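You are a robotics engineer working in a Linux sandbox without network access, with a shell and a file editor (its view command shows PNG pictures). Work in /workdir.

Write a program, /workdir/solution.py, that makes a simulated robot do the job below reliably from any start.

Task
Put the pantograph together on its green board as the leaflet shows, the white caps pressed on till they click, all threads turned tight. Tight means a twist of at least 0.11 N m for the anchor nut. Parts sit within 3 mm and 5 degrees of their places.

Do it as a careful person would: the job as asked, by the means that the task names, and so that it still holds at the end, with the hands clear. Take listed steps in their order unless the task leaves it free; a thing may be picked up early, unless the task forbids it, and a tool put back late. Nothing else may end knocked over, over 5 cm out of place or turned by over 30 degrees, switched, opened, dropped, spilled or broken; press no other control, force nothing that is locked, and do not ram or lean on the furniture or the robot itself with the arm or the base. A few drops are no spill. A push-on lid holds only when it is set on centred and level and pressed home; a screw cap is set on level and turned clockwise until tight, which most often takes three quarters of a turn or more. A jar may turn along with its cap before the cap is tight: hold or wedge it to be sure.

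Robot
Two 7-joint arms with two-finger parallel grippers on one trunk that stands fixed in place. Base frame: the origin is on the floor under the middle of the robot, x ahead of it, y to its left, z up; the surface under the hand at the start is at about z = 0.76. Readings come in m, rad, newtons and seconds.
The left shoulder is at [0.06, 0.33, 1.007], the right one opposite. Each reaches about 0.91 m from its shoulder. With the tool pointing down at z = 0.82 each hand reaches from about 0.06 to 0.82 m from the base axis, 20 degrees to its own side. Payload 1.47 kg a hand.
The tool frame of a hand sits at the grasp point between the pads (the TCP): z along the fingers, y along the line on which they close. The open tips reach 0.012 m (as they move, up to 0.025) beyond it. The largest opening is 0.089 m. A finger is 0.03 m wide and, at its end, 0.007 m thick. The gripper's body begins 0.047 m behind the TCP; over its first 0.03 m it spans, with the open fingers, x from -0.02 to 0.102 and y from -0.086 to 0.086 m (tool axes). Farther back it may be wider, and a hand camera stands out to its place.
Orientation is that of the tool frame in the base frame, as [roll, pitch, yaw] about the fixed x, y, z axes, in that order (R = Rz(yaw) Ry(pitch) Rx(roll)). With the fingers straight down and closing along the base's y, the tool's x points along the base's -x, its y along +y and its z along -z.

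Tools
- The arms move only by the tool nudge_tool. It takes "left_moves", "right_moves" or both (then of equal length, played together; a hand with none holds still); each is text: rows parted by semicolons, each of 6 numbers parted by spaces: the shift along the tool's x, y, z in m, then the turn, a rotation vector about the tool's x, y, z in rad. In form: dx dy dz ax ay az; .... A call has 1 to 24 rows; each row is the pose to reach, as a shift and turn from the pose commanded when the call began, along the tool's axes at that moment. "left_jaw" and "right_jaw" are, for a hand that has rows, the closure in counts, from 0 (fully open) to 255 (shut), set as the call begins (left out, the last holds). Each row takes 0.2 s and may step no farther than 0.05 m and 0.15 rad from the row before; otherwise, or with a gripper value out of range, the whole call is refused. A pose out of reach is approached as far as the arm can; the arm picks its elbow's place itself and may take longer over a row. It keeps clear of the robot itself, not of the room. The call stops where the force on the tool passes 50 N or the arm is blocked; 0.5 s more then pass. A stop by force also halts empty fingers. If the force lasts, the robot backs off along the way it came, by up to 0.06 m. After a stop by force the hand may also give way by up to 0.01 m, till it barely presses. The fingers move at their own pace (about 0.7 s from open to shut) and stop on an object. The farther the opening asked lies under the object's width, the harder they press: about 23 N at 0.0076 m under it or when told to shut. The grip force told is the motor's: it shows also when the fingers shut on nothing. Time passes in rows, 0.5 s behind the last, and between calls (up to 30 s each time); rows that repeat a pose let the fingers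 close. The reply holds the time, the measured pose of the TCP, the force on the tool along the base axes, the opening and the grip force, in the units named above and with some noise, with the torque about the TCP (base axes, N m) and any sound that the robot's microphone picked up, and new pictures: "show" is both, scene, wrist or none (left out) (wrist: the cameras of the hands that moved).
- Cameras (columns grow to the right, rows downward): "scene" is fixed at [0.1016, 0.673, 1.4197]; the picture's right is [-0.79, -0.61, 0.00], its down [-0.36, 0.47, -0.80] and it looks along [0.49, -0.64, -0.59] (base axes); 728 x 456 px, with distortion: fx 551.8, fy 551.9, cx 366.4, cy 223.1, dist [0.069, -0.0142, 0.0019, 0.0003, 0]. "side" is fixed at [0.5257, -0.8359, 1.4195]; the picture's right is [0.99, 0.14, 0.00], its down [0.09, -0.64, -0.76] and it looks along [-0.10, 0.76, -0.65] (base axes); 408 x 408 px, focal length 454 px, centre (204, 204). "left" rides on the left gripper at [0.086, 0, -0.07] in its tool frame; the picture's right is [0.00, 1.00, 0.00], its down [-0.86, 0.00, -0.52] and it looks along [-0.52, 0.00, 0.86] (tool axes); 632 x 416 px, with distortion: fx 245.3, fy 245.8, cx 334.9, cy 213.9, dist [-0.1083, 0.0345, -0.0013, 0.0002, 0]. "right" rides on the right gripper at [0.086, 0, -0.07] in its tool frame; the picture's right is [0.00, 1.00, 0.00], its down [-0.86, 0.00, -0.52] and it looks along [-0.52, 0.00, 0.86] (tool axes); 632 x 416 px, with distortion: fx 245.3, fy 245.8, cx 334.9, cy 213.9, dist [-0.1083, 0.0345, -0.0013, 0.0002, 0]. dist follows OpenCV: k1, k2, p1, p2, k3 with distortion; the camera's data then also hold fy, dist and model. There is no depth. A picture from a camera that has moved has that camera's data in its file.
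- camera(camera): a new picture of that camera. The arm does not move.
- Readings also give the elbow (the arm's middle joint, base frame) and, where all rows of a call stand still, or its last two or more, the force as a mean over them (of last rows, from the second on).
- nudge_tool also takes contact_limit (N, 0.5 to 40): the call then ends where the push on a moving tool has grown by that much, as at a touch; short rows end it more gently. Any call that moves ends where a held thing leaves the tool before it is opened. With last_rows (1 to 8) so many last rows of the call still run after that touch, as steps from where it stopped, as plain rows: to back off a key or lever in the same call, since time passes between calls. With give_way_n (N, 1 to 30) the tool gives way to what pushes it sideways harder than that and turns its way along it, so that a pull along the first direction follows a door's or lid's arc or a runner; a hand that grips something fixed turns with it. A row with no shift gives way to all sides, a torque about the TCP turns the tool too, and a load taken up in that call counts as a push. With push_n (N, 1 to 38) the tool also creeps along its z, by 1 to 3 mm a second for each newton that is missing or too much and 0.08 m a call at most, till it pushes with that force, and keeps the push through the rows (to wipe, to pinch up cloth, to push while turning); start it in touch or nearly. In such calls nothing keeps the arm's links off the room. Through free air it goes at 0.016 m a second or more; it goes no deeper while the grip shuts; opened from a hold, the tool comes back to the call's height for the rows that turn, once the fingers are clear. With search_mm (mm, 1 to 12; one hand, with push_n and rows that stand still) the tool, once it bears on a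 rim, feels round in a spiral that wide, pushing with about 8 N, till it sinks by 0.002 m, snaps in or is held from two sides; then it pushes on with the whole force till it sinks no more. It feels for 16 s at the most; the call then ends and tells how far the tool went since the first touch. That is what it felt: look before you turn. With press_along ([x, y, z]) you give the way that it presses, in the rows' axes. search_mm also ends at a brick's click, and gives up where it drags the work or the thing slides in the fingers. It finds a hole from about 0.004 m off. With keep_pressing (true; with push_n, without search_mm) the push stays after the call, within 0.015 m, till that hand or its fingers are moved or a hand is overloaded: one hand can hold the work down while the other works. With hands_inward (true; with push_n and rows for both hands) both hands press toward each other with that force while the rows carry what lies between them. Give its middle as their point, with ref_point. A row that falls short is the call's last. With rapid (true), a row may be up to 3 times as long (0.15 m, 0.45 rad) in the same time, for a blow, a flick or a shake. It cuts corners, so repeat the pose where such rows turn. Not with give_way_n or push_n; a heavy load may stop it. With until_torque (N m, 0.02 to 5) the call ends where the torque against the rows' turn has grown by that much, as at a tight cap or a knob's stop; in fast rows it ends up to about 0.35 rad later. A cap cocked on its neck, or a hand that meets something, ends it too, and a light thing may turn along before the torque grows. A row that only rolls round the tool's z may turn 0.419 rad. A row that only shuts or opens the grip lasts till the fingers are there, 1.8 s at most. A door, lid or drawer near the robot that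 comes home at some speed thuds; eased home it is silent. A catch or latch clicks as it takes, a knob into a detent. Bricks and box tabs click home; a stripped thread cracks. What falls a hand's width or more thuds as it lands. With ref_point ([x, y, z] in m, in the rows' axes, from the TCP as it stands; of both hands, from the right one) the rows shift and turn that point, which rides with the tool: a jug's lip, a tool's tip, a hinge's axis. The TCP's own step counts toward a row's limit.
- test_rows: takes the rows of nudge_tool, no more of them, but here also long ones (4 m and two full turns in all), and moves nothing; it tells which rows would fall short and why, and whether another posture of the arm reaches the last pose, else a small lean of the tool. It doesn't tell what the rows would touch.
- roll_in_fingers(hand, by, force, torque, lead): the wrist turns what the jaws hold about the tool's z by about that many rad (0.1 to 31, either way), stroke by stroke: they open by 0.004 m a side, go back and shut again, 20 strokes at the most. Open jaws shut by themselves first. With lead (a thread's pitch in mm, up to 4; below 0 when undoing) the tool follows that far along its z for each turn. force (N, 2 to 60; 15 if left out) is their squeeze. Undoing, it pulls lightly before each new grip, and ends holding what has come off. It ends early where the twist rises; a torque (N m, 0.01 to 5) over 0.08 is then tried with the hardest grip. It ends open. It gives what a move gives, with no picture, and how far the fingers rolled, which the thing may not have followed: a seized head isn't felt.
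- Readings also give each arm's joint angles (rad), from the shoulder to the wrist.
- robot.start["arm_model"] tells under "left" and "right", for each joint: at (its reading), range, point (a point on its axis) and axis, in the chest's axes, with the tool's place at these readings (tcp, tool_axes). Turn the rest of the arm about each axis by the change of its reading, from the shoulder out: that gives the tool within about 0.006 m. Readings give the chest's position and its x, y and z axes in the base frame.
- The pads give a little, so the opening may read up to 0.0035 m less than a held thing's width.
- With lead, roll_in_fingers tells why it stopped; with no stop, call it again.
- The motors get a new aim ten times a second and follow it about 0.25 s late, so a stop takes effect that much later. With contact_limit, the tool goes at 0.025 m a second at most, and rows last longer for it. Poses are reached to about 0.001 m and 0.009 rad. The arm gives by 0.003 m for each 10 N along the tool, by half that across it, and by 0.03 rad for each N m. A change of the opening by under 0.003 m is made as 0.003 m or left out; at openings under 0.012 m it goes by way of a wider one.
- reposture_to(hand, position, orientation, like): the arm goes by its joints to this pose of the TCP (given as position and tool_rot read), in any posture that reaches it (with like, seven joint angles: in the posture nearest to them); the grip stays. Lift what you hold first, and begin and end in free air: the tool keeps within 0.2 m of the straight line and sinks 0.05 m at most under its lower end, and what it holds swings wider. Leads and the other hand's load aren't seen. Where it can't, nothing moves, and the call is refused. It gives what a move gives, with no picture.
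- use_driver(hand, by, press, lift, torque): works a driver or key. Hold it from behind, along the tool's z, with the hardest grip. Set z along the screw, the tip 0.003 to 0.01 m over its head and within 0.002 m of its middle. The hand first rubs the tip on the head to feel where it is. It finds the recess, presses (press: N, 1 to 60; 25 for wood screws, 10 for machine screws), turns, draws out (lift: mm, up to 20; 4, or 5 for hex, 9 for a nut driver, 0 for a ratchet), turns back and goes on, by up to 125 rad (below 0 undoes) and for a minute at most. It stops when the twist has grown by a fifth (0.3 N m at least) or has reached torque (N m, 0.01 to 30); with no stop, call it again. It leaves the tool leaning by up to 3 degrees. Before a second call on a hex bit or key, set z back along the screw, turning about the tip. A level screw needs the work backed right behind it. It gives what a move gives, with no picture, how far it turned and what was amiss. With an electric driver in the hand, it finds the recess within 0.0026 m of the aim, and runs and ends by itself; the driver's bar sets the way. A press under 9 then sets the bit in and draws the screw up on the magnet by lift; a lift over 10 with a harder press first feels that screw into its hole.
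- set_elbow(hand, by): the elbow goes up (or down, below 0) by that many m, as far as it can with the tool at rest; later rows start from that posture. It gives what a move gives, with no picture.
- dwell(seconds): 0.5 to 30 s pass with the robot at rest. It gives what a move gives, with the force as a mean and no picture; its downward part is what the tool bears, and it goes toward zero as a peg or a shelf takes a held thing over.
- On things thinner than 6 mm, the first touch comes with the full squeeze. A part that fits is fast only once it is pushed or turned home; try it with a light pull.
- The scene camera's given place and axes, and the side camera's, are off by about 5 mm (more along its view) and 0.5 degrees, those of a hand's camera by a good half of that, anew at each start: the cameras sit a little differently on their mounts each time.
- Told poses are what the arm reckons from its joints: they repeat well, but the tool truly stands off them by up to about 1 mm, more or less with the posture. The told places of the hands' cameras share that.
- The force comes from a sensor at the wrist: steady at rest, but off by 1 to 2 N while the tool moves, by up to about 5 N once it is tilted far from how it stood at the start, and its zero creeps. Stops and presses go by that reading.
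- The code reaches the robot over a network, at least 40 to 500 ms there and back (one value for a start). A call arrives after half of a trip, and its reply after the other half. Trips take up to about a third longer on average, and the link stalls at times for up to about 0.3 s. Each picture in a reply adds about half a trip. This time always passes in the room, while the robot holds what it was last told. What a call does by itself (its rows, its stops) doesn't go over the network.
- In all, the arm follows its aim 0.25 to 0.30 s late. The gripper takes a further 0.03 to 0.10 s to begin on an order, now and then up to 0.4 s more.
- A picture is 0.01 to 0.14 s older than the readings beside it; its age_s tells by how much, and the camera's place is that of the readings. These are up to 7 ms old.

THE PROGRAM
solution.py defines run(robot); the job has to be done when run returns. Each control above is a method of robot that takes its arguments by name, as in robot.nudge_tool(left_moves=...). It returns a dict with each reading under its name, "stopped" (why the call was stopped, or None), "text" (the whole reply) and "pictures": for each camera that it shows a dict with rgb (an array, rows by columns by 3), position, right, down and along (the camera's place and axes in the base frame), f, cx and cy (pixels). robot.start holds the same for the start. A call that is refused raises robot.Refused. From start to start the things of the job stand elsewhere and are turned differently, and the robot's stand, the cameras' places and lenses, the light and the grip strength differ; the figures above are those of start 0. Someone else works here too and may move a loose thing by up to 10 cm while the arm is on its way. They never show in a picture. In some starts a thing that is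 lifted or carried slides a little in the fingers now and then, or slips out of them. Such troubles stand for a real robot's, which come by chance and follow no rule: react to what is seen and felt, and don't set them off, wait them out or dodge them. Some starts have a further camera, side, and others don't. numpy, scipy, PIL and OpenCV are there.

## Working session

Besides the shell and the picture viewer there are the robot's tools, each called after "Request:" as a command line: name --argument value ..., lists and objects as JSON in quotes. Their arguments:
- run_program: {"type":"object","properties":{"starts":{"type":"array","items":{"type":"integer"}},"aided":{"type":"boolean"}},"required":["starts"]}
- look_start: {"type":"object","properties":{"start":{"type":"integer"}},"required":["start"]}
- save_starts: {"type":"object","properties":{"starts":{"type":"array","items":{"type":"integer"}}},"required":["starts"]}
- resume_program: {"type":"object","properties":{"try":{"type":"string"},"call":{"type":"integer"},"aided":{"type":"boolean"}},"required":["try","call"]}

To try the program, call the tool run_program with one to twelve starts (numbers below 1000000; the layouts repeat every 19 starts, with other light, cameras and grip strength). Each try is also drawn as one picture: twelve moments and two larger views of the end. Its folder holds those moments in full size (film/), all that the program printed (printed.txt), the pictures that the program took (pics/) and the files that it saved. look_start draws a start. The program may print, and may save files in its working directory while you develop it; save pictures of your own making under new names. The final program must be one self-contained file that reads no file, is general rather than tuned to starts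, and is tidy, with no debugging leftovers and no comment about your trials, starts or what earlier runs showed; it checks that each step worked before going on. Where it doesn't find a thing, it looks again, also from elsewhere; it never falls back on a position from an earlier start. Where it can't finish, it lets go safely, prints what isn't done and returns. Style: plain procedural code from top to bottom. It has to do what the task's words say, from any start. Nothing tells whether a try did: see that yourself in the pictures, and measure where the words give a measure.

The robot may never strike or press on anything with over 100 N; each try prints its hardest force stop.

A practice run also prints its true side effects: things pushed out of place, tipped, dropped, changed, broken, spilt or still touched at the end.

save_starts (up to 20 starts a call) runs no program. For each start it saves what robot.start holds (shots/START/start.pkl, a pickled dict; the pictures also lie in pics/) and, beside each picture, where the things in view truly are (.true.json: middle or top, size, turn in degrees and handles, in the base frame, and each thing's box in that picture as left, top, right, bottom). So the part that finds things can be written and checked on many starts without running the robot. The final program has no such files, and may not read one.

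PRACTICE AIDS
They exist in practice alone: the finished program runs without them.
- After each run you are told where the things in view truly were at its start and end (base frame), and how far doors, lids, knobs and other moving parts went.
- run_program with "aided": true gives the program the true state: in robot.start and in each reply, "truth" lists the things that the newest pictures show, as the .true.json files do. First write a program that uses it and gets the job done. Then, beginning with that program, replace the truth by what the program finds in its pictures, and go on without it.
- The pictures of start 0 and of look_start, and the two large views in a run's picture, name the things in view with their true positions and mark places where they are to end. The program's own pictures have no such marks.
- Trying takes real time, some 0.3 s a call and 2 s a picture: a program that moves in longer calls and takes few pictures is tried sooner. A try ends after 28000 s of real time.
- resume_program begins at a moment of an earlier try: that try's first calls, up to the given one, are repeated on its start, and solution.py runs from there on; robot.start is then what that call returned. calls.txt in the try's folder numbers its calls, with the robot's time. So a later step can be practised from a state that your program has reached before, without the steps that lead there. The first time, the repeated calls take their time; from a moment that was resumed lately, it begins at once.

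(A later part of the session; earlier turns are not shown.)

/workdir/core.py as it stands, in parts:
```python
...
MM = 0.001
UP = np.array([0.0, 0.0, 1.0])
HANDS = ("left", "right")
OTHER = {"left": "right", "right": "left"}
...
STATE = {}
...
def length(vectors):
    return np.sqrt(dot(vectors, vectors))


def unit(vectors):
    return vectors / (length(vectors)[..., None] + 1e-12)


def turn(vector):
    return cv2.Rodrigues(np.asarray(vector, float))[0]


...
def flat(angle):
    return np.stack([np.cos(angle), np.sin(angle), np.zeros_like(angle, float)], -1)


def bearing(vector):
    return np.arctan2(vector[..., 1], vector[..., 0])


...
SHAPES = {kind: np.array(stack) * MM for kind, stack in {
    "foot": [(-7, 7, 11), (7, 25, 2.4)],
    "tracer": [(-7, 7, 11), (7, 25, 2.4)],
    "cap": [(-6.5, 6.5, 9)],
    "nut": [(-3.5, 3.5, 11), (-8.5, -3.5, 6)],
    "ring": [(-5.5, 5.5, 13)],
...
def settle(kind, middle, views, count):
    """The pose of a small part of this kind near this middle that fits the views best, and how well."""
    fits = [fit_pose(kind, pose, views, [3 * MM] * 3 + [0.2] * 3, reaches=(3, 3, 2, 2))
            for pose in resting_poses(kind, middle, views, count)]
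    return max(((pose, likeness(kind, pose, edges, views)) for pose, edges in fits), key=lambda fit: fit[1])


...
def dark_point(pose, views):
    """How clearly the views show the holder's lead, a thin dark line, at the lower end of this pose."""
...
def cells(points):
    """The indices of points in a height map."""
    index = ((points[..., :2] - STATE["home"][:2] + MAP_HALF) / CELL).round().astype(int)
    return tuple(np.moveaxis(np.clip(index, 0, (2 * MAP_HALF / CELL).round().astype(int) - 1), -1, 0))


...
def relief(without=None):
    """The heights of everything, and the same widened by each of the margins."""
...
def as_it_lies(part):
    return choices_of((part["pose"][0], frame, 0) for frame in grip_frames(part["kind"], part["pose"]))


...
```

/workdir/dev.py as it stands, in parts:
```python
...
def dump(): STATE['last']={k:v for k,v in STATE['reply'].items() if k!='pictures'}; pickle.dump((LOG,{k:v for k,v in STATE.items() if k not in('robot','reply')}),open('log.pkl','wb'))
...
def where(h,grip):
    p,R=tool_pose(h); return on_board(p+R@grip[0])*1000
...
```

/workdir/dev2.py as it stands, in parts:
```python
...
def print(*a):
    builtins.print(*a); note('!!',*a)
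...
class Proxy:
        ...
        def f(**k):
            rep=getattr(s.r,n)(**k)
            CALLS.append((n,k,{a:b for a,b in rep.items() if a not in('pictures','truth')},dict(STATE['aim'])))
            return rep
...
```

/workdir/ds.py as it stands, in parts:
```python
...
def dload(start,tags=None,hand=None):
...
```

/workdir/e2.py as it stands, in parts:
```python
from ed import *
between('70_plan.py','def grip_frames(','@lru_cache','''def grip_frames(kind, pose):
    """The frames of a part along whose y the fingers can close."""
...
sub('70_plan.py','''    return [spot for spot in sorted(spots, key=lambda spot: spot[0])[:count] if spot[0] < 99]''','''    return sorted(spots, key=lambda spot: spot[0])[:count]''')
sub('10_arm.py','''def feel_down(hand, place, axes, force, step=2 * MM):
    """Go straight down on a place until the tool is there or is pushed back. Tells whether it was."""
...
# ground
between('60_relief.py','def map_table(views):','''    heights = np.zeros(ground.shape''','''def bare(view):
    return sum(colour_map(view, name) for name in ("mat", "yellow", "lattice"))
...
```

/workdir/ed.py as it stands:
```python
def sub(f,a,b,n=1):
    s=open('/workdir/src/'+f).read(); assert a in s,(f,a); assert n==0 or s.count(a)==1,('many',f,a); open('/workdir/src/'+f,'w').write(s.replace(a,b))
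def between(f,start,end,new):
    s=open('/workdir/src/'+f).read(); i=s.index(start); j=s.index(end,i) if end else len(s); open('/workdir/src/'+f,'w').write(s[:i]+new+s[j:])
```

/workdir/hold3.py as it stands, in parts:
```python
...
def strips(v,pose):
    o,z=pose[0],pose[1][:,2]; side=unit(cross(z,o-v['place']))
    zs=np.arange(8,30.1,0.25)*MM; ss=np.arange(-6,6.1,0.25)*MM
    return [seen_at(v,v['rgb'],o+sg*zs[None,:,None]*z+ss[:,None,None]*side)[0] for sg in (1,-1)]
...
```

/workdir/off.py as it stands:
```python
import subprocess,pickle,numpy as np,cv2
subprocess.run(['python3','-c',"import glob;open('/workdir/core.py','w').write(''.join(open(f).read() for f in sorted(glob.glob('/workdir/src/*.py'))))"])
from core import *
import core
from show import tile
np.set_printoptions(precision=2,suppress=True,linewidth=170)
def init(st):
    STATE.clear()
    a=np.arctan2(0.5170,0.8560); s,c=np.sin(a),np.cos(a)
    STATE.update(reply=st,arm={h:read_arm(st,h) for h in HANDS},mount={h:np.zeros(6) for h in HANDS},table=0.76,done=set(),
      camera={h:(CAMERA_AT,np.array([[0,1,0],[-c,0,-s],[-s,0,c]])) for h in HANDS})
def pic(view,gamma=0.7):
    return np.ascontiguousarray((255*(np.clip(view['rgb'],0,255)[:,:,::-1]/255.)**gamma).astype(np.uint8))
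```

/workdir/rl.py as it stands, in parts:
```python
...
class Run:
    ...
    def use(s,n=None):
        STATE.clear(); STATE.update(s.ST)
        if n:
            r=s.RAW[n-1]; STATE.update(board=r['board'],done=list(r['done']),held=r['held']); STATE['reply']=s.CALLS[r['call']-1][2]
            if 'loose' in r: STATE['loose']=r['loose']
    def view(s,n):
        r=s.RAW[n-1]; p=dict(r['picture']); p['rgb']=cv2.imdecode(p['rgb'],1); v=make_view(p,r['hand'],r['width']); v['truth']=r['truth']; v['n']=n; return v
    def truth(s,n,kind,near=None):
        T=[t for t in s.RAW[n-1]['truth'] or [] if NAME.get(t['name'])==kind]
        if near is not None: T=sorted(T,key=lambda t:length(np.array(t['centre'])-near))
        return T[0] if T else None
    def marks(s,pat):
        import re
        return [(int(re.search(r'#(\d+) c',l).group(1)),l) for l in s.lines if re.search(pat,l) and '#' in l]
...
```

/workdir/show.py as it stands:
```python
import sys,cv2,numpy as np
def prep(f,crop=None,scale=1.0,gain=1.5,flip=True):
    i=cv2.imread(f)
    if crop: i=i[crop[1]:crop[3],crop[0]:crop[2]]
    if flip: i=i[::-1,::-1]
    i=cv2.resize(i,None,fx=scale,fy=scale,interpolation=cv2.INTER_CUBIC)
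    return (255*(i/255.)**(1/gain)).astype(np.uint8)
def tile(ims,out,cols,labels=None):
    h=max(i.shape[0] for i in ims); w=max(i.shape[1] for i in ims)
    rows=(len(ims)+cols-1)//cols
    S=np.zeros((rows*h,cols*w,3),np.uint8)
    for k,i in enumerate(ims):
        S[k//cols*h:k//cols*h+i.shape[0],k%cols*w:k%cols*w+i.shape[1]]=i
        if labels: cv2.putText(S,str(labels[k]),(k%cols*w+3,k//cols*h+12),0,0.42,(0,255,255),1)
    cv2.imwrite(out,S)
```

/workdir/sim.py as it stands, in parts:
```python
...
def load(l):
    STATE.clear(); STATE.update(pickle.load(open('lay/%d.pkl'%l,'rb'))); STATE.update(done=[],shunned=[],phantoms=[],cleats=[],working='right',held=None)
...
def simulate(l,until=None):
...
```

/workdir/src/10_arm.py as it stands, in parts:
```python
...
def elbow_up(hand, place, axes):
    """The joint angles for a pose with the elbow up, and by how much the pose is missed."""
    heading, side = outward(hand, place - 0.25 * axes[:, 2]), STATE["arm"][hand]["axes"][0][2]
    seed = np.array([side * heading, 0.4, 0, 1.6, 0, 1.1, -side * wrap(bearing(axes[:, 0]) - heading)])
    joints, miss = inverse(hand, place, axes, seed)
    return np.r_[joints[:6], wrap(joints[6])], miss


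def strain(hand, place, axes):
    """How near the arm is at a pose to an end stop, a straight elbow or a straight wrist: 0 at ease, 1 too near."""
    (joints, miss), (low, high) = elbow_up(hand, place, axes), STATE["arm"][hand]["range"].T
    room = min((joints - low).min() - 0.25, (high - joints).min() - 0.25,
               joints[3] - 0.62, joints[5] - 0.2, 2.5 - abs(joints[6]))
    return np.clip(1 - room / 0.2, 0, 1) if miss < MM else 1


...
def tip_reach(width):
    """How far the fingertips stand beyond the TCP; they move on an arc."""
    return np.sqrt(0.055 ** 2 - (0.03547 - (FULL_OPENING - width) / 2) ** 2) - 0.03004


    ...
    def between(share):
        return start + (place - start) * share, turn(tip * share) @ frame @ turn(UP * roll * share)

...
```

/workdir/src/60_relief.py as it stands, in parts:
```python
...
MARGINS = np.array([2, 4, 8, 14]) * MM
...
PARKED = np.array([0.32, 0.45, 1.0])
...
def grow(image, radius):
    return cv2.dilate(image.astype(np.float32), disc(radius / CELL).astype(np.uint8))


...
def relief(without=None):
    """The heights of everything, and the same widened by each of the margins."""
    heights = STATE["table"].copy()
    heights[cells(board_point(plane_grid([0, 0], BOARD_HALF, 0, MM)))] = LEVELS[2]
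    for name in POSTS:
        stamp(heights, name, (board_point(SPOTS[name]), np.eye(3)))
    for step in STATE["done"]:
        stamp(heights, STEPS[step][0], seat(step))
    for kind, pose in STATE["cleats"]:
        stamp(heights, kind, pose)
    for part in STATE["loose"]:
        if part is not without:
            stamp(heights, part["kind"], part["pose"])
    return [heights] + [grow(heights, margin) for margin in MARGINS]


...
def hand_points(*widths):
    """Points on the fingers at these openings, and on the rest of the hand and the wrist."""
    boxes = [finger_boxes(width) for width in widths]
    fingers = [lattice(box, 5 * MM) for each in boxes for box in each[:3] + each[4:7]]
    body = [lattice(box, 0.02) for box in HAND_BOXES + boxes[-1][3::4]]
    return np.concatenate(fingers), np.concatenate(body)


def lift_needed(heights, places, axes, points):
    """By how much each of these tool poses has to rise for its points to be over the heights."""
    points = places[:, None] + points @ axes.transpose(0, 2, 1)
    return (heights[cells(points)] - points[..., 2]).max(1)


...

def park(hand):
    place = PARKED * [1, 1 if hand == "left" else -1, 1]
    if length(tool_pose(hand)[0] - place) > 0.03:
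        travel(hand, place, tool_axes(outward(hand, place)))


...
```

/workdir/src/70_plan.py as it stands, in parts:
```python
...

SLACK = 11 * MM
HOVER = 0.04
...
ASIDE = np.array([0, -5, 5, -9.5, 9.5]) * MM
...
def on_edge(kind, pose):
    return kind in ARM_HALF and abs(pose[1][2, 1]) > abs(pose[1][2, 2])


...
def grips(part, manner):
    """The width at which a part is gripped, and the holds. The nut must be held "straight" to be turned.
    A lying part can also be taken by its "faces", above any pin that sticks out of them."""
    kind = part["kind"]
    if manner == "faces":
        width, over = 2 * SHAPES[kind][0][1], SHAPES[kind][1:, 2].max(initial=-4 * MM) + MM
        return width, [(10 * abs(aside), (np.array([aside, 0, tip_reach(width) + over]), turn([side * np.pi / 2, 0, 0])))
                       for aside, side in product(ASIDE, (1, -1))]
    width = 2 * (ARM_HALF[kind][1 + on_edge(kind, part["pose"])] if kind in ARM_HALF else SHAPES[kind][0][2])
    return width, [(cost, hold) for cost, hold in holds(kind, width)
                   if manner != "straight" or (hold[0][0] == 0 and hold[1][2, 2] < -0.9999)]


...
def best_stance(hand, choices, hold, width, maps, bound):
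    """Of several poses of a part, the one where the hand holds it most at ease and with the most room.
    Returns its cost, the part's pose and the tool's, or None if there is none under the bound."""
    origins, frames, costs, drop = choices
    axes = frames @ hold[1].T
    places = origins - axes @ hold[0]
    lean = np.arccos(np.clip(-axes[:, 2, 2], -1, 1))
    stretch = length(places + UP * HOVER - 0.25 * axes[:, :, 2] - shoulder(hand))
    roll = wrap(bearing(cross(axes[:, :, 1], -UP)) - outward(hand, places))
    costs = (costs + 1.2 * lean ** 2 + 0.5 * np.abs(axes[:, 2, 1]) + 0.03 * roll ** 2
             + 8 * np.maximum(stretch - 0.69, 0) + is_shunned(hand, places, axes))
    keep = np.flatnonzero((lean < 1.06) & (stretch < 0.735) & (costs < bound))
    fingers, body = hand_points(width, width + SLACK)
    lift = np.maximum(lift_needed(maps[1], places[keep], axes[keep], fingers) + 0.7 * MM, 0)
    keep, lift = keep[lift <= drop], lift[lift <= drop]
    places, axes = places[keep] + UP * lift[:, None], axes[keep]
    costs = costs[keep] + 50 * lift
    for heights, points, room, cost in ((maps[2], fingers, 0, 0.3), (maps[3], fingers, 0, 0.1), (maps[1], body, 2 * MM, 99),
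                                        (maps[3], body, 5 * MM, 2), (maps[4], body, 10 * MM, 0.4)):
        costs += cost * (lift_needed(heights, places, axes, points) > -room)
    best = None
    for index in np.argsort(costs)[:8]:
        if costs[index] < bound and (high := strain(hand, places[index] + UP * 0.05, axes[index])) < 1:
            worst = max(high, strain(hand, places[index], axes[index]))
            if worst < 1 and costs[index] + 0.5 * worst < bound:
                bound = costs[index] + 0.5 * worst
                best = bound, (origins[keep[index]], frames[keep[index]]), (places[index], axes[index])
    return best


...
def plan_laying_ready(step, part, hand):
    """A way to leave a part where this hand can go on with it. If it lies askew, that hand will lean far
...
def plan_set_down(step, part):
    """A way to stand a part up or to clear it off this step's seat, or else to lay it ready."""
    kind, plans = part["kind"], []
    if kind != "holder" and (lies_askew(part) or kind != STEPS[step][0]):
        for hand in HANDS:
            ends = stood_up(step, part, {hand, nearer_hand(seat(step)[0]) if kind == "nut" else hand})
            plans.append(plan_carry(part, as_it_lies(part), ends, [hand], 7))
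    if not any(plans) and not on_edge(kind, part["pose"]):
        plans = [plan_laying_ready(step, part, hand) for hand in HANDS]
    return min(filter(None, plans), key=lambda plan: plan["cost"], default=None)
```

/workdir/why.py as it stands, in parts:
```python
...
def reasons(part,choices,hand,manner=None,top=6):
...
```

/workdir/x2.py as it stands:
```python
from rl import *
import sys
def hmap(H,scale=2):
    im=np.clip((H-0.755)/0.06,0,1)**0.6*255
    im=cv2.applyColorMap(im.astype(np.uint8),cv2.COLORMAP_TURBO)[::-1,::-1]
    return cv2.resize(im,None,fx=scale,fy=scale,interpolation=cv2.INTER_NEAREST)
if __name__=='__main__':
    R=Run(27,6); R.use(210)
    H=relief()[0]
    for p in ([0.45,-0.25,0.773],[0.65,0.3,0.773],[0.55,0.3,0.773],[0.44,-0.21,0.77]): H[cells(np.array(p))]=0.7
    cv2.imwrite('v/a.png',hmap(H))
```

```bash
cd /workdir && cat o2.txt | tail -1; cat > t.py <<'E'
from sim import *
from why import stances,reasons
for l,kind,p in ((17,'holder',[0.46,-0.2,0.77]),):
    simulate(l,'holder'); part=min([q for q in STATE['loose'] if q['kind']==kind],key=lambda q:length(q['pose'][0]-p))
    print(l,part['pose'][0]*1000,part['pose'][1][:,2]); print(STATE['arm']['right']['range'].T)
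    for m in (None,'faces'): reasons(part,as_it_lies(part),'right',m,4)
    c=cells(part['pose'][0]); H=relief()[0]
    print(((H[c[0]-14:c[0]+15:2,c[1]-14:c[1]+15:1][::-1,::-1]-0.76)*1000).round().astype(int))
E
python3 t.py | cut -c1-200
```

```text
18 18s ftr:r1.4(15/15) hol:r3.7(55/35 d8) rin:l1.0(20/20)
17 [ 458.12 -198.02  767.  ] [ 0.91  0.42 -0.  ]
[[-3.05 -2.02 -3.05 -0.05 -3.05 -1.66 -3.05]
 [ 3.05  2.06  3.05  3.16  3.05  3.11  3.05]]
right None 9454 clear 0
    [0.63, 4.4, -28.1, 15.0, -156.0] 1.0 [0.08 0.18 0.14 2.41 0.47 0.57 2.53]
    [0.63, 4.4, -28.1, 15.0, 23.0] 0.0 [ 0.08  0.18  0.14  2.41  0.47  0.57 -0.61]
    [0.34, 4.4, -27.7, 15.0, -156.0] 1.0 [0.08 0.17 0.14 2.43 0.48 0.57 2.52]
    [0.34, 4.4, -27.7, 15.0, 23.0] 0.0 [ 0.08  0.17  0.14  2.43  0.48  0.57 -0.62]
right faces 90 clear 2
    [0.05, -1.9, -28.1, 45.0, 115.0] 1.0 [-0.24  0.43  0.21  2.14  0.68  1.1  -2.52]
    [0.1, -2.3, -31.3, 45.0, 115.0] 1.0 [-0.23  0.42  0.21  2.14  0.69  1.1  -2.51]
    [0.1, -2.0, 0.6, 60.0, 115.0] 1.0 [-0.34  0.61  0.23  2.    0.73  1.32 -2.61]
    [0.1, 0.7, -42.0, 29.0, 115.0] 0.28457423541924065 [-0.07  0.27  0.17  2.27  0.59  0.88 -2.36]
[[12 12 12 12 12 12 12 12 12  0  0  0  0  0  0  0  0  0  0  0  0  0  0  0  0  0  6  6  6]
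 [12 12 12 12 12 12 12 12 12  0  0  0  0  0  0  0  0  0  0  0  0  0  0  0  0  0  6  6  6]
 [12 12 12 12 12 12 12 12 12 10 10  9  0  0  0  0  0  0  0  0  0  0  0  0  0  0  6  6  6]
 [12 12 12 12 12 12 12 12 12  9 10 10  9  0  0  0  0  0  0  0  0  0  0  0  0  0  6  6  6]
 [12 12 12 12 12 12 12 12 12  0  9 10 10  8  0  0  0  0  0  0  0  0  0  0  0  0  6  6  6]
 [12 12 12 12 12 12 12 12 12  0  0  9 14 14 14 12 10  0  0  0  0  0  0  0  0  0  6  6  6]
 [12 12 12 12 12 12 12 12 12 10 12 13 14 14 14 14 12 10  0  0  0  0  0  0  0  0  6  6  6]
 [12 12 12 12 12 12 12 12 12  0 10 12 13 14 14 14 13 12 10  0  0  0  0  0  0  0  6  6  6]
 [12 12 12 12 12 12 12 12 12 12  0 10 12 13 14 14 14 13 12 10  0  0  0  0  0  0  6  6  6]
 [12 12 12 12 12 12 12 12 12 12  0  0 10 12 14 14 14  9  0  0  0  0  0  0  0  0  6  6  6]
 [12 12 12 12 12 12 12 12 12 12  0  0  0  0  0  7  9  9  9  0  0  0  0  0  0  0  6  6  6]
 [31 12 12 12 12 12 12 12 12 12  0  0  0  0  0  0  7  9  9  9  0  0  0  0  0  0  6  6  6]
 [12 12 12 12 12 12 12 12 12 12  0  0  0  0  0  0  0  0  9  9  8  0  0  0  0  0  6  6  6]
 [12 12 12 12 12 12 12 12 12 12  0  0  0  0  0  0  0  0  0  0  0  0  0  0  0  0  6  6  6]
 [12 12 12 12 12 12 12 12 12 12  0  0  0  0  0  0  0  0  0  0  0  0  0  0  0  0  6  6  6]]
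```

```bash
cd /workdir && cat > e1.py <<'E'
from ed import *
between('70_plan.py','''    fingers, body = hand_points(width, width + SLACK)
    lift =''','''    best = None
    for index''','''    fingers, body = hand_points(width, width + SLACK)
    # The fingers do without their margin only where nothing else will do.
    needed = lift_needed(maps[:4], places[keep], axes[keep], fingers) + 0.7 * MM
    lift = np.maximum(np.where(needed[1] > drop, needed[0], needed[1]), 0)
    costs = costs[keep] + 50 * lift + [0, 1.5, 0.3, 0.1] @ (needed > lift)
    keep, lift, costs = keep[lift <= drop], lift[lift <= drop], costs[lift <= drop]
    places, axes = places[keep] + UP * lift[:, None], axes[keep]
    costs += [99, 0, 2, 0.4] @ (lift_needed(maps[1:], places, axes, body) > [[-2 * MM], [0], [-5 * MM], [-10 * MM]])
''')
sub('60_relief.py','''    return [heights] + [grow(heights, margin) for margin in MARGINS]''','''    return np.array([heights] + [grow(heights, margin) for margin in MARGINS])''')
sub('60_relief.py','''    """By how much each of these tool poses has to rise for its points to be over the heights."""
    points = places[:, None] + points @ axes.transpose(0, 2, 1)
    return (heights[cells(points)] - points[..., 2]).max(1)''','''    """By how much each of these tool poses has to rise for its points to be over the heights of one map or several."""
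    points = places[:, None] + points @ axes.transpose(0, 2, 1)
    return (heights[(..., *cells(points))] - points[..., 2]).max(-1)''')
sub('10_arm.py','''    """How near the arm is at a pose to an end stop, a straight elbow or a straight wrist: 0 at ease, 1 too near."""
    (joints, miss), (low, high) = elbow_up(hand, place, axes), STATE["arm"][hand]["range"].T
    room = min((joints - low).min() - 0.25, (high - joints).min() - 0.25,''','''    """How near the arm is at a pose to an end stop, a straight elbow or a straight wrist: 0 at ease, 1 too near."""
    (joints, miss), (low, high) = elbow_up(hand, place, axes), STATE["arm"][hand]["range"].T
    room = min((joints - low).min() - 0.12, (high - joints).min() - 0.12,''')
sub('70_plan.py','''        width, over = 2 * SHAPES[kind][0][1], SHAPES[kind][1:, 2].max(initial=-4 * MM) + MM
        return width, [(10 * abs(aside), (np.array([aside, 0, tip_reach(width) + over]), turn([side * np.pi / 2, 0, 0])))
                       for aside, side in product(ASIDE, (1, -1))]''','''        (_, half, radius), pin = SHAPES[kind][0], SHAPES[kind][1:, 2].max(initial=-4 * MM)
        return 2 * half, [(50 * (over - pin) + 10 * abs(aside),
                           (np.array([aside, 0, tip_reach(2 * half) + over]), turn([side * np.pi / 2, 0, 0])))
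                          for over in np.arange(pin + MM, radius - 3 * MM, 2 * MM) for aside in ASIDE for side in (1, -1)]''')
sub('70_plan.py','SLACK = 11 * MM','SLACK = 9 * MM')
E
python3 e1.py; (timeout 560 python3 sim.py 10 17 > o1.txt 2>&1 &) ; sleep 2; timeout 500 python3 sim.py 11 12 8 > o2.txt 2>&1; sleep 5; cat o1.txt o2.txt | cut -c1-600
```

```text
10 116s ftr:[r0.7(10/20)>0.56,-0.25]r0.7(0/0) ctr:[l2.0(0/0 F)>0.39,-0.16][l1.6(20/45 d4)>0.39,-0.16]r0.3(0/0) nut:[l0.2(10/0)>0.38,-0.17]r0.1(0/0) hol:[l2.8(0/0)>0.44,-0.18]l2.6(55/35)
11 65s fto:[l0.6(19/10)>0.48,-0.12]l0.8(0/0) ftr:[r0.6(4/15)>0.53,-0.37]r0.7(0/0) cto:[r2.7(20/45 d7)>0.48,-0.28]r0.3(0/0) ctr:[r3.9(16/20 d2)>0.62,-0.39]r0.3(0/0) hol:[r2.9(0/0)>0.58,0.06]l2.5(55/35 d4)
12 23s ftr:[r6.9(28/40 d2)>0.57,-0.34]r0.7(0/0) hol:l2.7(50/40 d5)
8 51s fle:[r0.6(11/15)>0.60,-0.21]r0.7(0/0) fto:r1.0(5/5) hol:[r3.0(0/0 F)>0.46,-0.15]l2.6(60/30)
```

```bash
cd /workdir && sleep 30; cat o1.txt | tail -1; cat > e1.py <<'E'
from ed import *
sub('70_plan.py','''    keep = np.flatnonzero((lean < 1.06) & (stretch < 0.735) & (costs < bound))''','''    apart = length((places - parking(OTHER[hand]))[:, :2])
    keep = np.flatnonzero((lean < 1.06) & (stretch < 0.735) & (apart > 0.24) & (costs < bound))''')
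sub('60_relief.py','''def park(hand):
    place = PARKED * [1, 1 if hand == "left" else -1, 1]
''','''def parking(hand):
    return PARKED * [1, 1 if hand == "left" else -1, 1]


def park(hand):
    place = parking(hand)
''')
sub('70_plan.py','''    if not any(plans) and not on_edge(kind, part["pose"]):
        plans = [plan_laying_ready(step, part, hand) for hand in HANDS]
''','''    if not any(plan and plan["cost"] < 3.5 for plan in plans) and not on_edge(kind, part["pose"]):
        plans += [plan_laying_ready(step, part, hand) for hand in HANDS]
''')
E
python3 e1.py; grep -n OTHER src/* | head; (timeout 560 python3 sim.py 10 5 > o1.txt 2>&1 &) ; sleep 2; timeout 500 python3 sim.py 11 12 > o2.txt 2>&1; sleep 25; cat o1.txt o2.txt | cut -c1-600
```

```text
17 53s hol:[r4.0(30/0 F)>0.58,0.06]l2.6(55/35 d4)
src/00_head.py:18:OTHER = {"left": "right", "right": "left"}
src/70_plan.py:87:    apart = length((places - parking(OTHER[hand]))[:, :2])
10 111s ftr:[r0.7(10/20)>0.56,-0.25]r0.7(0/0) ctr:[r2.3(0/0 F)>0.39,-0.16][l1.6(20/45 d4)>0.39,-0.16]r0.3(0/0) nut:[r0.5(11/20)>0.39,-0.16]r0.1(0/0) hol:[l2.8(0/0)>0.44,-0.18]l2.6(55/35)
5 81s fle:r0.9(5/5) fto:r1.2(15/15) fri:[r2.3(15/20)>0.60,0.03][l1.6(15/50)>0.60,0.03]r0.7(0/0) a3:[l1.4(0/0 d3)>0.61,0.04]r0.8(0/0) cto:r0.9(20/20) hol:[r2.6(5/5)>0.71,-0.29]r2.4(55/35 d4)
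11 111s fto:[l0.6(19/10)>0.48,-0.12]l0.8(0/0) ftr:[r0.6(4/15)>0.53,-0.37]r0.7(0/0) cto:[r2.7(20/45 d7)>0.48,-0.28]r0.3(0/0) ctr:[r3.9(16/20 d2)>0.62,-0.39]r0.3(0/0) hol:[r2.9(0/0)>0.58,0.06]l2.5(55/35 d4)
12 61s ftr:[r3.4(26/25)>0.49,-0.34][r1.5(30/35)>0.49,-0.34]r0.7(0/0) hol:l2.7(50/40 d5)
```

```bash
cd /workdir && cat hold3.py; grep -n "ends holder\|inspect holder\|SET DOWN holder\|PLAN holder\|check holder" runs/02[789]*/notes.txt | cut -c1-190
```

```text
from rl import *
import sys
def strips(v,pose):
    o,z=pose[0],pose[1][:,2]; side=unit(cross(z,o-v['place']))
    zs=np.arange(8,30.1,0.25)*MM; ss=np.arange(-6,6.1,0.25)*MM
    return [seen_at(v,v['rgb'],o+sg*zs[None,:,None]*z+ss[:,None,None]*side)[0] for sg in (1,-1)]
def cases(items):
    for r,s in items:
        R=Run(r,s)
        for n,l in R.marks('^inspect holder [01]')[:2]:
            R.use(n); V=[R.view(m) for m in range(n-2,n+1)]; t=R.truth(n,'holder')
            if t is None: continue
            pose,sc=settle('holder',np.array(t['centre']),V,8)
            y=np.radians(t['yaw'])
            yield (r,s,n),V,pose,t
if __name__=='__main__':
    ims=[];lab=[]
    for key,V,pose,t in cases([(27,25),(27,6),(28,1),(28,3)]):
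        print(key,t['yaw'],t['tilt'],np.degrees(bearing(pose[1][:,2])).round(),np.degrees(tilt_of(pose)).round())
        for v in V:
            a,b=strips(v,pose); im=pic({'rgb':np.vstack([a,b])},0.7)
            ims.append(cv2.resize(im,None,fx=2,fy=2,interpolation=cv2.INTER_NEAREST)); lab.append('%d %d'%(key[1],v['n']))
    tile(ims,'v/a.png',6,lab)
runs/029_start9/notes.txt:246:  ends holder [0.37 -0.44] #238 c408
runs/029_start9/notes.txt:247:  ends holder [-11.72] #238 c408
runs/029_start9/notes.txt:248:inspect holder 1.03 [0.481 -0.271 0.773] 90.49 [0.13 0.13 0.13 0.13 0.13] #238 c408
runs/029_start9/notes.txt:250:SET DOWN holder right 2.61 [0.0 0.0 19.4] 0.00 [0.456 -0.18 0.773] 90.00 0.00 #238 c408
runs/029_start9/notes.txt:253:  ends holder [-0.10 0.03] #245 c423
runs/029_start9/notes.txt:254:  ends holder [7.38] #245 c423
runs/029_start9/notes.txt:255:inspect holder 1.04 [0.456 -0.181 0.773] 89.84 [0.13 0.13 0.13 0.13 0.13] #245 c423
runs/029_start9/notes.txt:257:SET DOWN holder right 2.59 [0.0 0.0 19.4] 0.00 [0.456 -0.18 0.773] 90.00 0.00 #245 c423
runs/029_start9/notes.txt:260:  ends holder [-0.36 0.46] #252 c439
runs/029_start9/notes.txt:261:  ends holder [1.87] #252 c439
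runs/029_start9/notes.txt:262:inspect holder 1.03 [0.457 -0.181 0.774] 90.72 [0.13 0.13 0.13 0.13 0.13] #252 c439
runs/029_start9/notes.txt:264:SET DOWN holder left 2.59 [0.0 0.0 19.4] 0.00 [0.456 -0.18 0.773] 90.00 0.00 #252 c439
runs/029_start9/notes.txt:267:  ends holder [0.04 -0.02] #259 c459
runs/029_start9/notes.txt:268:  ends holder [16.73] #259 c459
runs/029_start9/notes.txt:269:inspect holder 1.07 [0.454 -0.183 0.774] 90.63 [0.13 0.13 0.13 0.13 0.13] #259 c459
runs/029_start9/notes.txt:271:PLAN holder left 2.41 [-9.5 0.0 21.9] -35.00 -45.00 4.32 1849.40 #259 c459
runs/029_start9/notes.txt:280:check holder [[-0.2 -0.6 -0.2] [-0.2 -0.6 -0.2]] 0.80 0.69 0.91 #266 c475
```

```bash
cd /workdir && cat > t.py <<'E'
from rl import *
from hold3 import strips
R=Run(29,9); ims=[]; lab=[]
for n in (238,245,252,259):
    R.use(n); V=[R.view(m) for m in range(n-4,n+1)]; t=R.truth(n,'holder')
    pose,sc=settle('holder',np.array(t['centre']),V,8)
    print(n,t['centre'],t['yaw'],t['tilt'],np.round(pose[0],4),np.degrees(bearing(pose[1][:,2])).round(),[round(dark_point(w,V),2) for w in (pose,(pose[0],pose[1]*[1,-1,-1]))])
    for v in V:
        a,b=strips(v,pose); im=pic({'rgb':np.vstack([a,b])},0.7)
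        ims.append(cv2.resize(im,None,fx=2.5,fy=2.5,interpolation=cv2.INTER_NEAREST)); lab.append('%d'%(v['n']))
tile(ims,'v/a.png',5,lab)
E
python3 t.py
```

```text
238 [0.482, -0.271, 0.773] -84.0 90 [ 0.48 -0.27  0.77] -174.0 [np.float32(0.36), np.float32(-0.43)]
245 [0.455, -0.181, 0.773] 165.0 90 [ 0.46 -0.18  0.77] 74.0 [np.float32(-0.06), np.float32(0.1)]
252 [0.457, -0.179, 0.773] -15.0 90 [ 0.46 -0.18  0.77] 73.0 [np.float32(-0.41), np.float32(0.46)]
259 [0.454, -0.183, 0.773] 165.0 90 [ 0.45 -0.18  0.77] 74.0 [np.float32(0.06), np.float32(0.01)]
```

View /workdir/v/a.png

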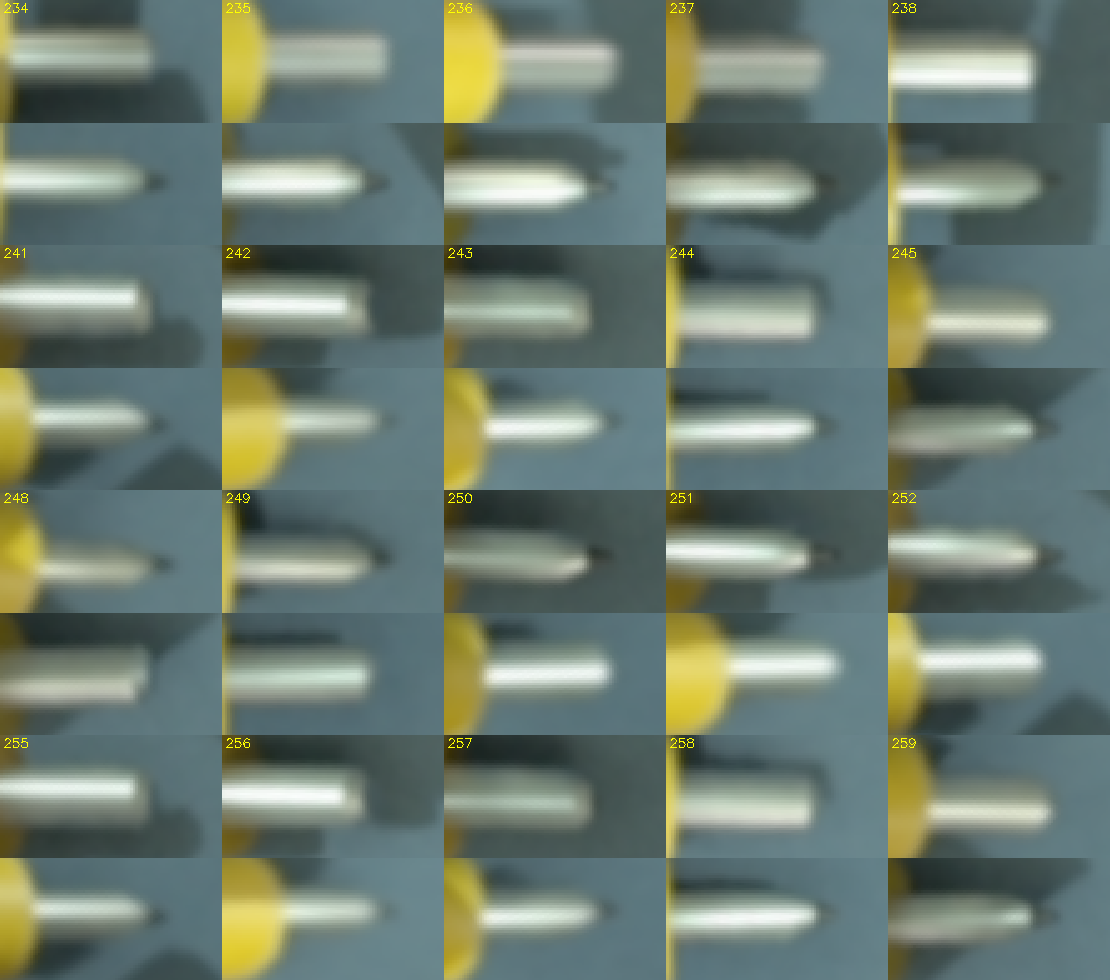

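```bash
cd /workdir && cat > hold5.py <<'E'
from rl import *
import ds
from hold3 import strips
D=[]
def add(key,V,t):
    pose,sc=settle('holder',np.array(t['centre']),V,8)
    want=flat(np.radians(t['yaw']-90.0))
    good=pose[1][:,2]@want>0
    old=[dark_point(w,V) for w in (pose,(pose[0],pose[1]*[1,-1,-1]))]
    S=np.array([strips(v,pose) for v in V])
    D.append(dict(key=key,S=S if good else S[:,::-1],old=(old[0]-old[1])*(1 if good else -1),dot=pose[1][:,2]@want,cos=[unit(pose[0]-v['place'])@pose[1][:,2]*(1 if good else -1) for v in V],dist=[length(pose[0]-v['place']) for v in V]))
for st in range(38,57):
    try:
        for h in HANDS:
            V,L=ds.dload(st,None,h); N=[v for v in V if v['tag']==('near','lead holder')]
            if N:
                t=[t for v in N for t in v['truth'] if t['name']=='lead holder'][0]; add((st,),N,t)
    except KeyError: pass
for r,s,k in ((27,25,3),(27,6,3),(28,1,3),(28,3,3),(29,9,5)):
    R=Run(r,s)
    for n,l in R.marks('^inspect holder [01]')[:4]:
        R.use(n); t=R.truth(n,'holder')
        if t: add((r,s,n),[R.view(m) for m in range(n-k+1,n+1)],t)
pickle.dump(D,open('hold5.pkl','wb'))
E
python3 hold5.py; cat > t.py <<'E'
import pickle,numpy as np,cv2
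from show import tile
D=pickle.load(open('hold5.pkl','rb')); ims=[];lab=[]
for d in D:
    m=np.exp(np.log(d['S']+10).mean(0))-10
    im=(255*(np.clip(np.vstack(m),0,255)[:,:,::-1]/255)**0.6).astype(np.uint8)
    ims.append(cv2.resize(im,None,fx=2,fy=2,interpolation=cv2.INTER_NEAREST)); lab.append('%s %.2f'%(d['key'][-1],d['old']))
tile(ims,'v/a.png',8,lab); print([round(abs(d['dot']),1) for d in D])
E
python3 t.py
```

```text
[np.float64(1.0), np.float64(1.0), np.float64(1.0), np.float64(1.0), np.float64(1.0), np.float64(0.9), np.float64(0.9), np.float64(1.0), np.float64(1.0), np.float64(1.0), np.float64(1.0), np.float64(1.0), np.float64(1.0)]
```

View /workdir/v/a.png

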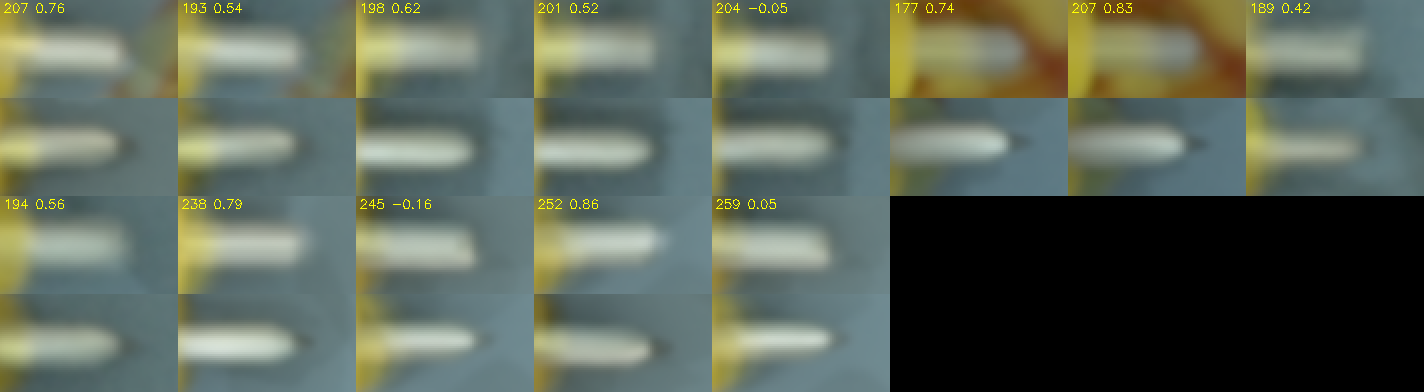

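```bash
cd /workdir && sed -i "s/if v\['tag'\]==('near','lead holder')\]/if tuple(v['tag'][:2])==('near','lead holder')]/" hold5.py && python3 hold5.py; cat > t.py <<'E'
import pickle,numpy as np,cv2
from show import tile
np.set_printoptions(precision=2,suppress=True,linewidth=200)
D=pickle.load(open('hold5.pkl','rb')); ims=[];lab=[]
zs=np.arange(8,30.1,0.25); ss=np.arange(-6,6.1,0.25)
def box(L,z0,z1,s0,s1): return L[...,(np.abs(ss)>=s0)&(np.abs(ss)<=s1),:][...,(zs>=z0)&(zs<=z1)].mean((-1,-2))
for d in D:
    m=np.exp(np.log(d['S']+10).mean(0))-10
    im=(255*(np.clip(np.vstack(m),0,255)[:,:,::-1]/255)**0.6).astype(np.uint8)
    ims.append(cv2.resize(im,None,fx=2,fy=2,interpolation=cv2.INTER_NEAREST)); lab.append('%s %.2f'%(d['key'][-1],d['old']))
tile(ims,'v/a.png',8,lab)
print([d['key'][-1] for d in D]); print('dist',np.array([np.mean(d['dist']) for d in D]))
def ev(name,f):
    r=[]
    for d in D:
        L=np.log(d['S'].sum(-1)+20); x=f(L); r.append((x[:,1]-x[:,0]).mean())
    r=np.array(r); print(name,'wrong',(r<0).sum(),'snr %.2f'%(r.mean()/r.std()),(r*100).round().astype(int))
ev('lead',lambda L:box(L,22.5,24,1.5,2.5)-box(L,22.5,24,0,0.5))
ev('lead2',lambda L:box(L,22.5,24.5,1.75,3)-box(L,22.5,24.5,0,0.75))
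ev('lead3',lambda L:box(L,25.5,27,0,1)-box(L,22.5,24,0,0.75))
ev('lead4',lambda L:box(L,22,24,3.5,5)-box(L,22,24,0,1))
ev('corner',lambda L:box(L,20.5,22.5,3.75,5)-box(L,20.5,22.5,1.5,2.5))
ev('corner2',lambda L:box(L,20.5,23,3.75,5)-box(L,20.5,23,1.25,2.5)+box(L,15,19,1.25,2.5)-box(L,15,19,3.75,5))
ev('width',lambda L:box(L,14,22,3.5,4.5)-box(L,14,22,2.25,2.75))
ev('all',lambda L:box(L,21,24,3.5,5)-box(L,21,24,0,2.5))
E
python3 t.py
```

```text
[38, 39, 40, 41, 42, 43, 44, 45, 46, 47, 48, 49, 50, 51, 52, 53, 55, 56, 207, 193, 198, 201, 204, 177, 207, 189, 194, 238, 245, 252, 259]
dist [0.15 0.16 0.16 0.16 0.16 0.16 0.15 0.16 0.15 0.16 0.16 0.16 0.16 0.16 0.16 0.15 0.17 0.16 0.13 0.13 0.13 0.13 0.13 0.13 0.13 0.13 0.13 0.13 0.13 0.13 0.13]
lead wrong 5 snr 0.90 [ 11  52   1   7  23  15  27  -6   1  11   9   2  27   2  13  19 -12   2  18  21   9   6  -2  30  36  13  11  29  -5  41  -3]
lead2 wrong 4 snr 1.09 [ 17  52   4  10  23  19  31  -1   3  11  10   2  23   6  17  24 -12   3  22  23  12  10   0  38  41  16  16  33  -1  43   0]
lead3 wrong 3 snr 1.32 [ 17  77  17  11  33  43  28  28  24  14  -4  26  37  -8  36  36 -19  18  44  41  61  60  48  63  73  10  40  54   2  54   4]
lead4 wrong 3 snr 1.21 [ 24  58  31   9  23  43  43  12  14  14  12   8  23   8  29  34 -35   5  43  40  33  32   4  44  50  34  26  46  -5  58  -4]
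corner wrong 1 snr 1.31 [ 19  25  27  27   8  29  24  25  19   6   9   1  18   8  19  41 -45  16  32  31  23  32  11  24  26  42  23  28  25  20  22]
corner2 wrong 10 snr 0.54 [  6  16   5   6  -9  32  21  -8  -8  19  -4  -1 -22  16  30  12  -3  -7  14   8  18  22   5  29  32   3  13  21 -16  14 -17]
width wrong 3 snr 1.02 [ 13  17  24  22  14   9   9  27  20  -6  16  -1  20   1   2  27 -38  17  20  23  12  16   8   8   8  32  12  17  31  10  30]
all wrong 1 snr 1.29 [ 19  32  29  12  14  33  29  16  15   9   8   4  18   5  21  32 -34   6  34  31  25  28   5  27  29  33  20  31   4  36   4]
```

View /workdir/v/a.png

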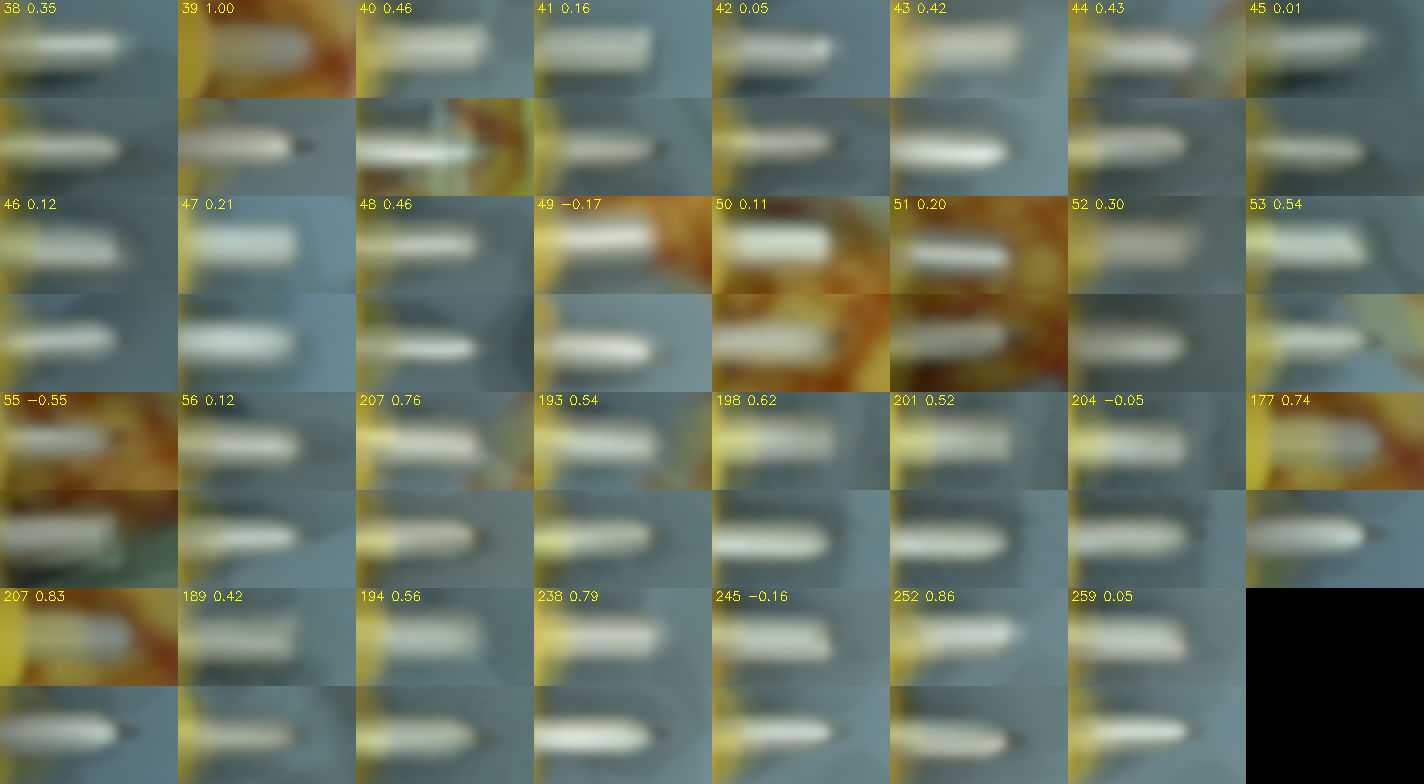

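```bash
cd /workdir && cat > t.py <<'E'
import pickle,numpy as np,cv2
np.set_printoptions(precision=2,suppress=True,linewidth=200)
D=pickle.load(open('hold5.pkl','rb'))
zs=np.arange(8,30.1,0.25); ss=np.arange(-6,6.1,0.25)
def box(L,z0,z1,s0,s1): return L[...,(np.abs(ss)>=s0)&(np.abs(ss)<=s1),:][...,(zs>=z0)&(zs<=z1)].mean((-1,-2))
for d in D:
    if d['key']==(55,): d['S']=d['S'][:,::-1]
def ev(name,f,g):
    r=[];pv=[]
    for d in D:
        L=g(d['S']); x=f(L); r.append((x[:,1]-x[:,0]).mean()); pv+=list(x[:,1]>x[:,0])
    r=np.array(r); print(name,'wrong',(r<0).sum(),'perview %.2f'%np.mean(pv),'snr %.2f'%(r.mean()/r.std()),np.sort((r/r.mean()*100).round().astype(int))[:6])
for gn,g in (('sum',lambda S:np.log(S.sum(-1)+20)),('min',lambda S:np.log(S.min(-1)+10)),('minlin',lambda S:S.min(-1)/S.min(-1)[:,:,20:29,24:44].mean((1,2,3),keepdims=True))):
  print(gn)
  ev(' lead2',lambda L:box(L,22.5,24.5,1.75,3)-box(L,22.5,24.5,0,0.75),g)
  ev(' corner',lambda L:box(L,20.5,22.5,3.75,5)-box(L,20.5,22.5,1.5,2.5),g)
  ev(' corner3',lambda L:box(L,20,23,3.75,5)-box(L,20,23,1.5,2.75),g)
  ev(' width',lambda L:box(L,14,22,3.5,4.5)-box(L,14,22,2.25,2.75),g)
  ev(' all',lambda L:box(L,21,24,3.5,5)-box(L,21,24,0,2.5),g)
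  ev(' all2',lambda L:box(L,20.5,23.5,3.5,4.75)-box(L,20.5,23.5,0,2.75),g)
  ev(' sum',lambda L:box(L,22,24,3.5,5)-box(L,22,24,0,1)+2*(box(L,19.5,22.5,3.75,5)-box(L,19.5,22.5,1.75,2.75)),g)
  ev(' sum2',lambda L:box(L,22.5,24.5,1.75,3.5)-box(L,22.5,24.5,0,0.75)+2*(box(L,19.5,23,3.5,4.5)-box(L,19.5,23,1.75,2.75)),g)
E
python3 t.py
```

```text
sum
 lead2 wrong 3 perview 0.74 snr 1.22 [-7 -5 -2  1 15 18]
 corner wrong 0 perview 0.86 snr 2.23 [ 3 27 34 35 41 47]
 corner3 wrong 0 perview 0.86 snr 2.19 [ 4 21 32 37 40 51]
 width wrong 2 perview 0.80 snr 1.58 [-35  -4   6  10  47  51]
 all wrong 0 perview 0.77 snr 1.90 [18 20 20 24 26 28]
 all2 wrong 0 perview 0.78 snr 1.90 [13 14 15 36 36 41]
 sum wrong 0 perview 0.85 snr 2.24 [ 9 29 33 39 46 54]
 sum2 wrong 0 perview 0.86 snr 2.24 [ 2 30 31 42 47 51]
min
 lead2 wrong 6 perview 0.69 snr 0.67 [-163 -103  -48  -42  -21   -9]
 corner wrong 0 perview 0.91 snr 1.44 [24 31 38 42 44 44]
 corner3 wrong 0 perview 0.91 snr 1.38 [24 26 32 34 41 45]
 width wrong 2 perview 0.84 snr 1.51 [-19  -8   4  27  44  48]
 all wrong 0 perview 0.82 snr 1.08 [ 6  9 10 22 22 28]
 all2 wrong 1 perview 0.81 snr 1.12 [-12  17  25  27  28  33]
 sum wrong 0 perview 0.88 snr 1.22 [14 27 29 35 44 44]
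 sum2 wrong 1 perview 0.86 snr 1.15 [-8 26 27 30 31 38]
minlin
 lead2 wrong 4 perview 0.70 snr 0.89 [-53 -45 -27 -25   5  17]
 corner wrong 0 perview 0.95 snr 2.73 [22 23 34 46 63 65]
 corner3 wrong 0 perview 0.94 snr 2.62 [24 27 28 42 48 64]
 width wrong 1 perview 0.85 snr 1.89 [-25  18  28  45  48  53]
 all wrong 0 perview 0.82 snr 1.84 [16 18 21 36 40 40]
 all2 wrong 0 perview 0.82 snr 2.07 [15 26 26 37 38 40]
 sum wrong 0 perview 0.91 snr 2.27 [22 28 41 46 52 55]
 sum2 wrong 0 perview 0.92 snr 2.12 [ 6 27 47 48 51 56]
```

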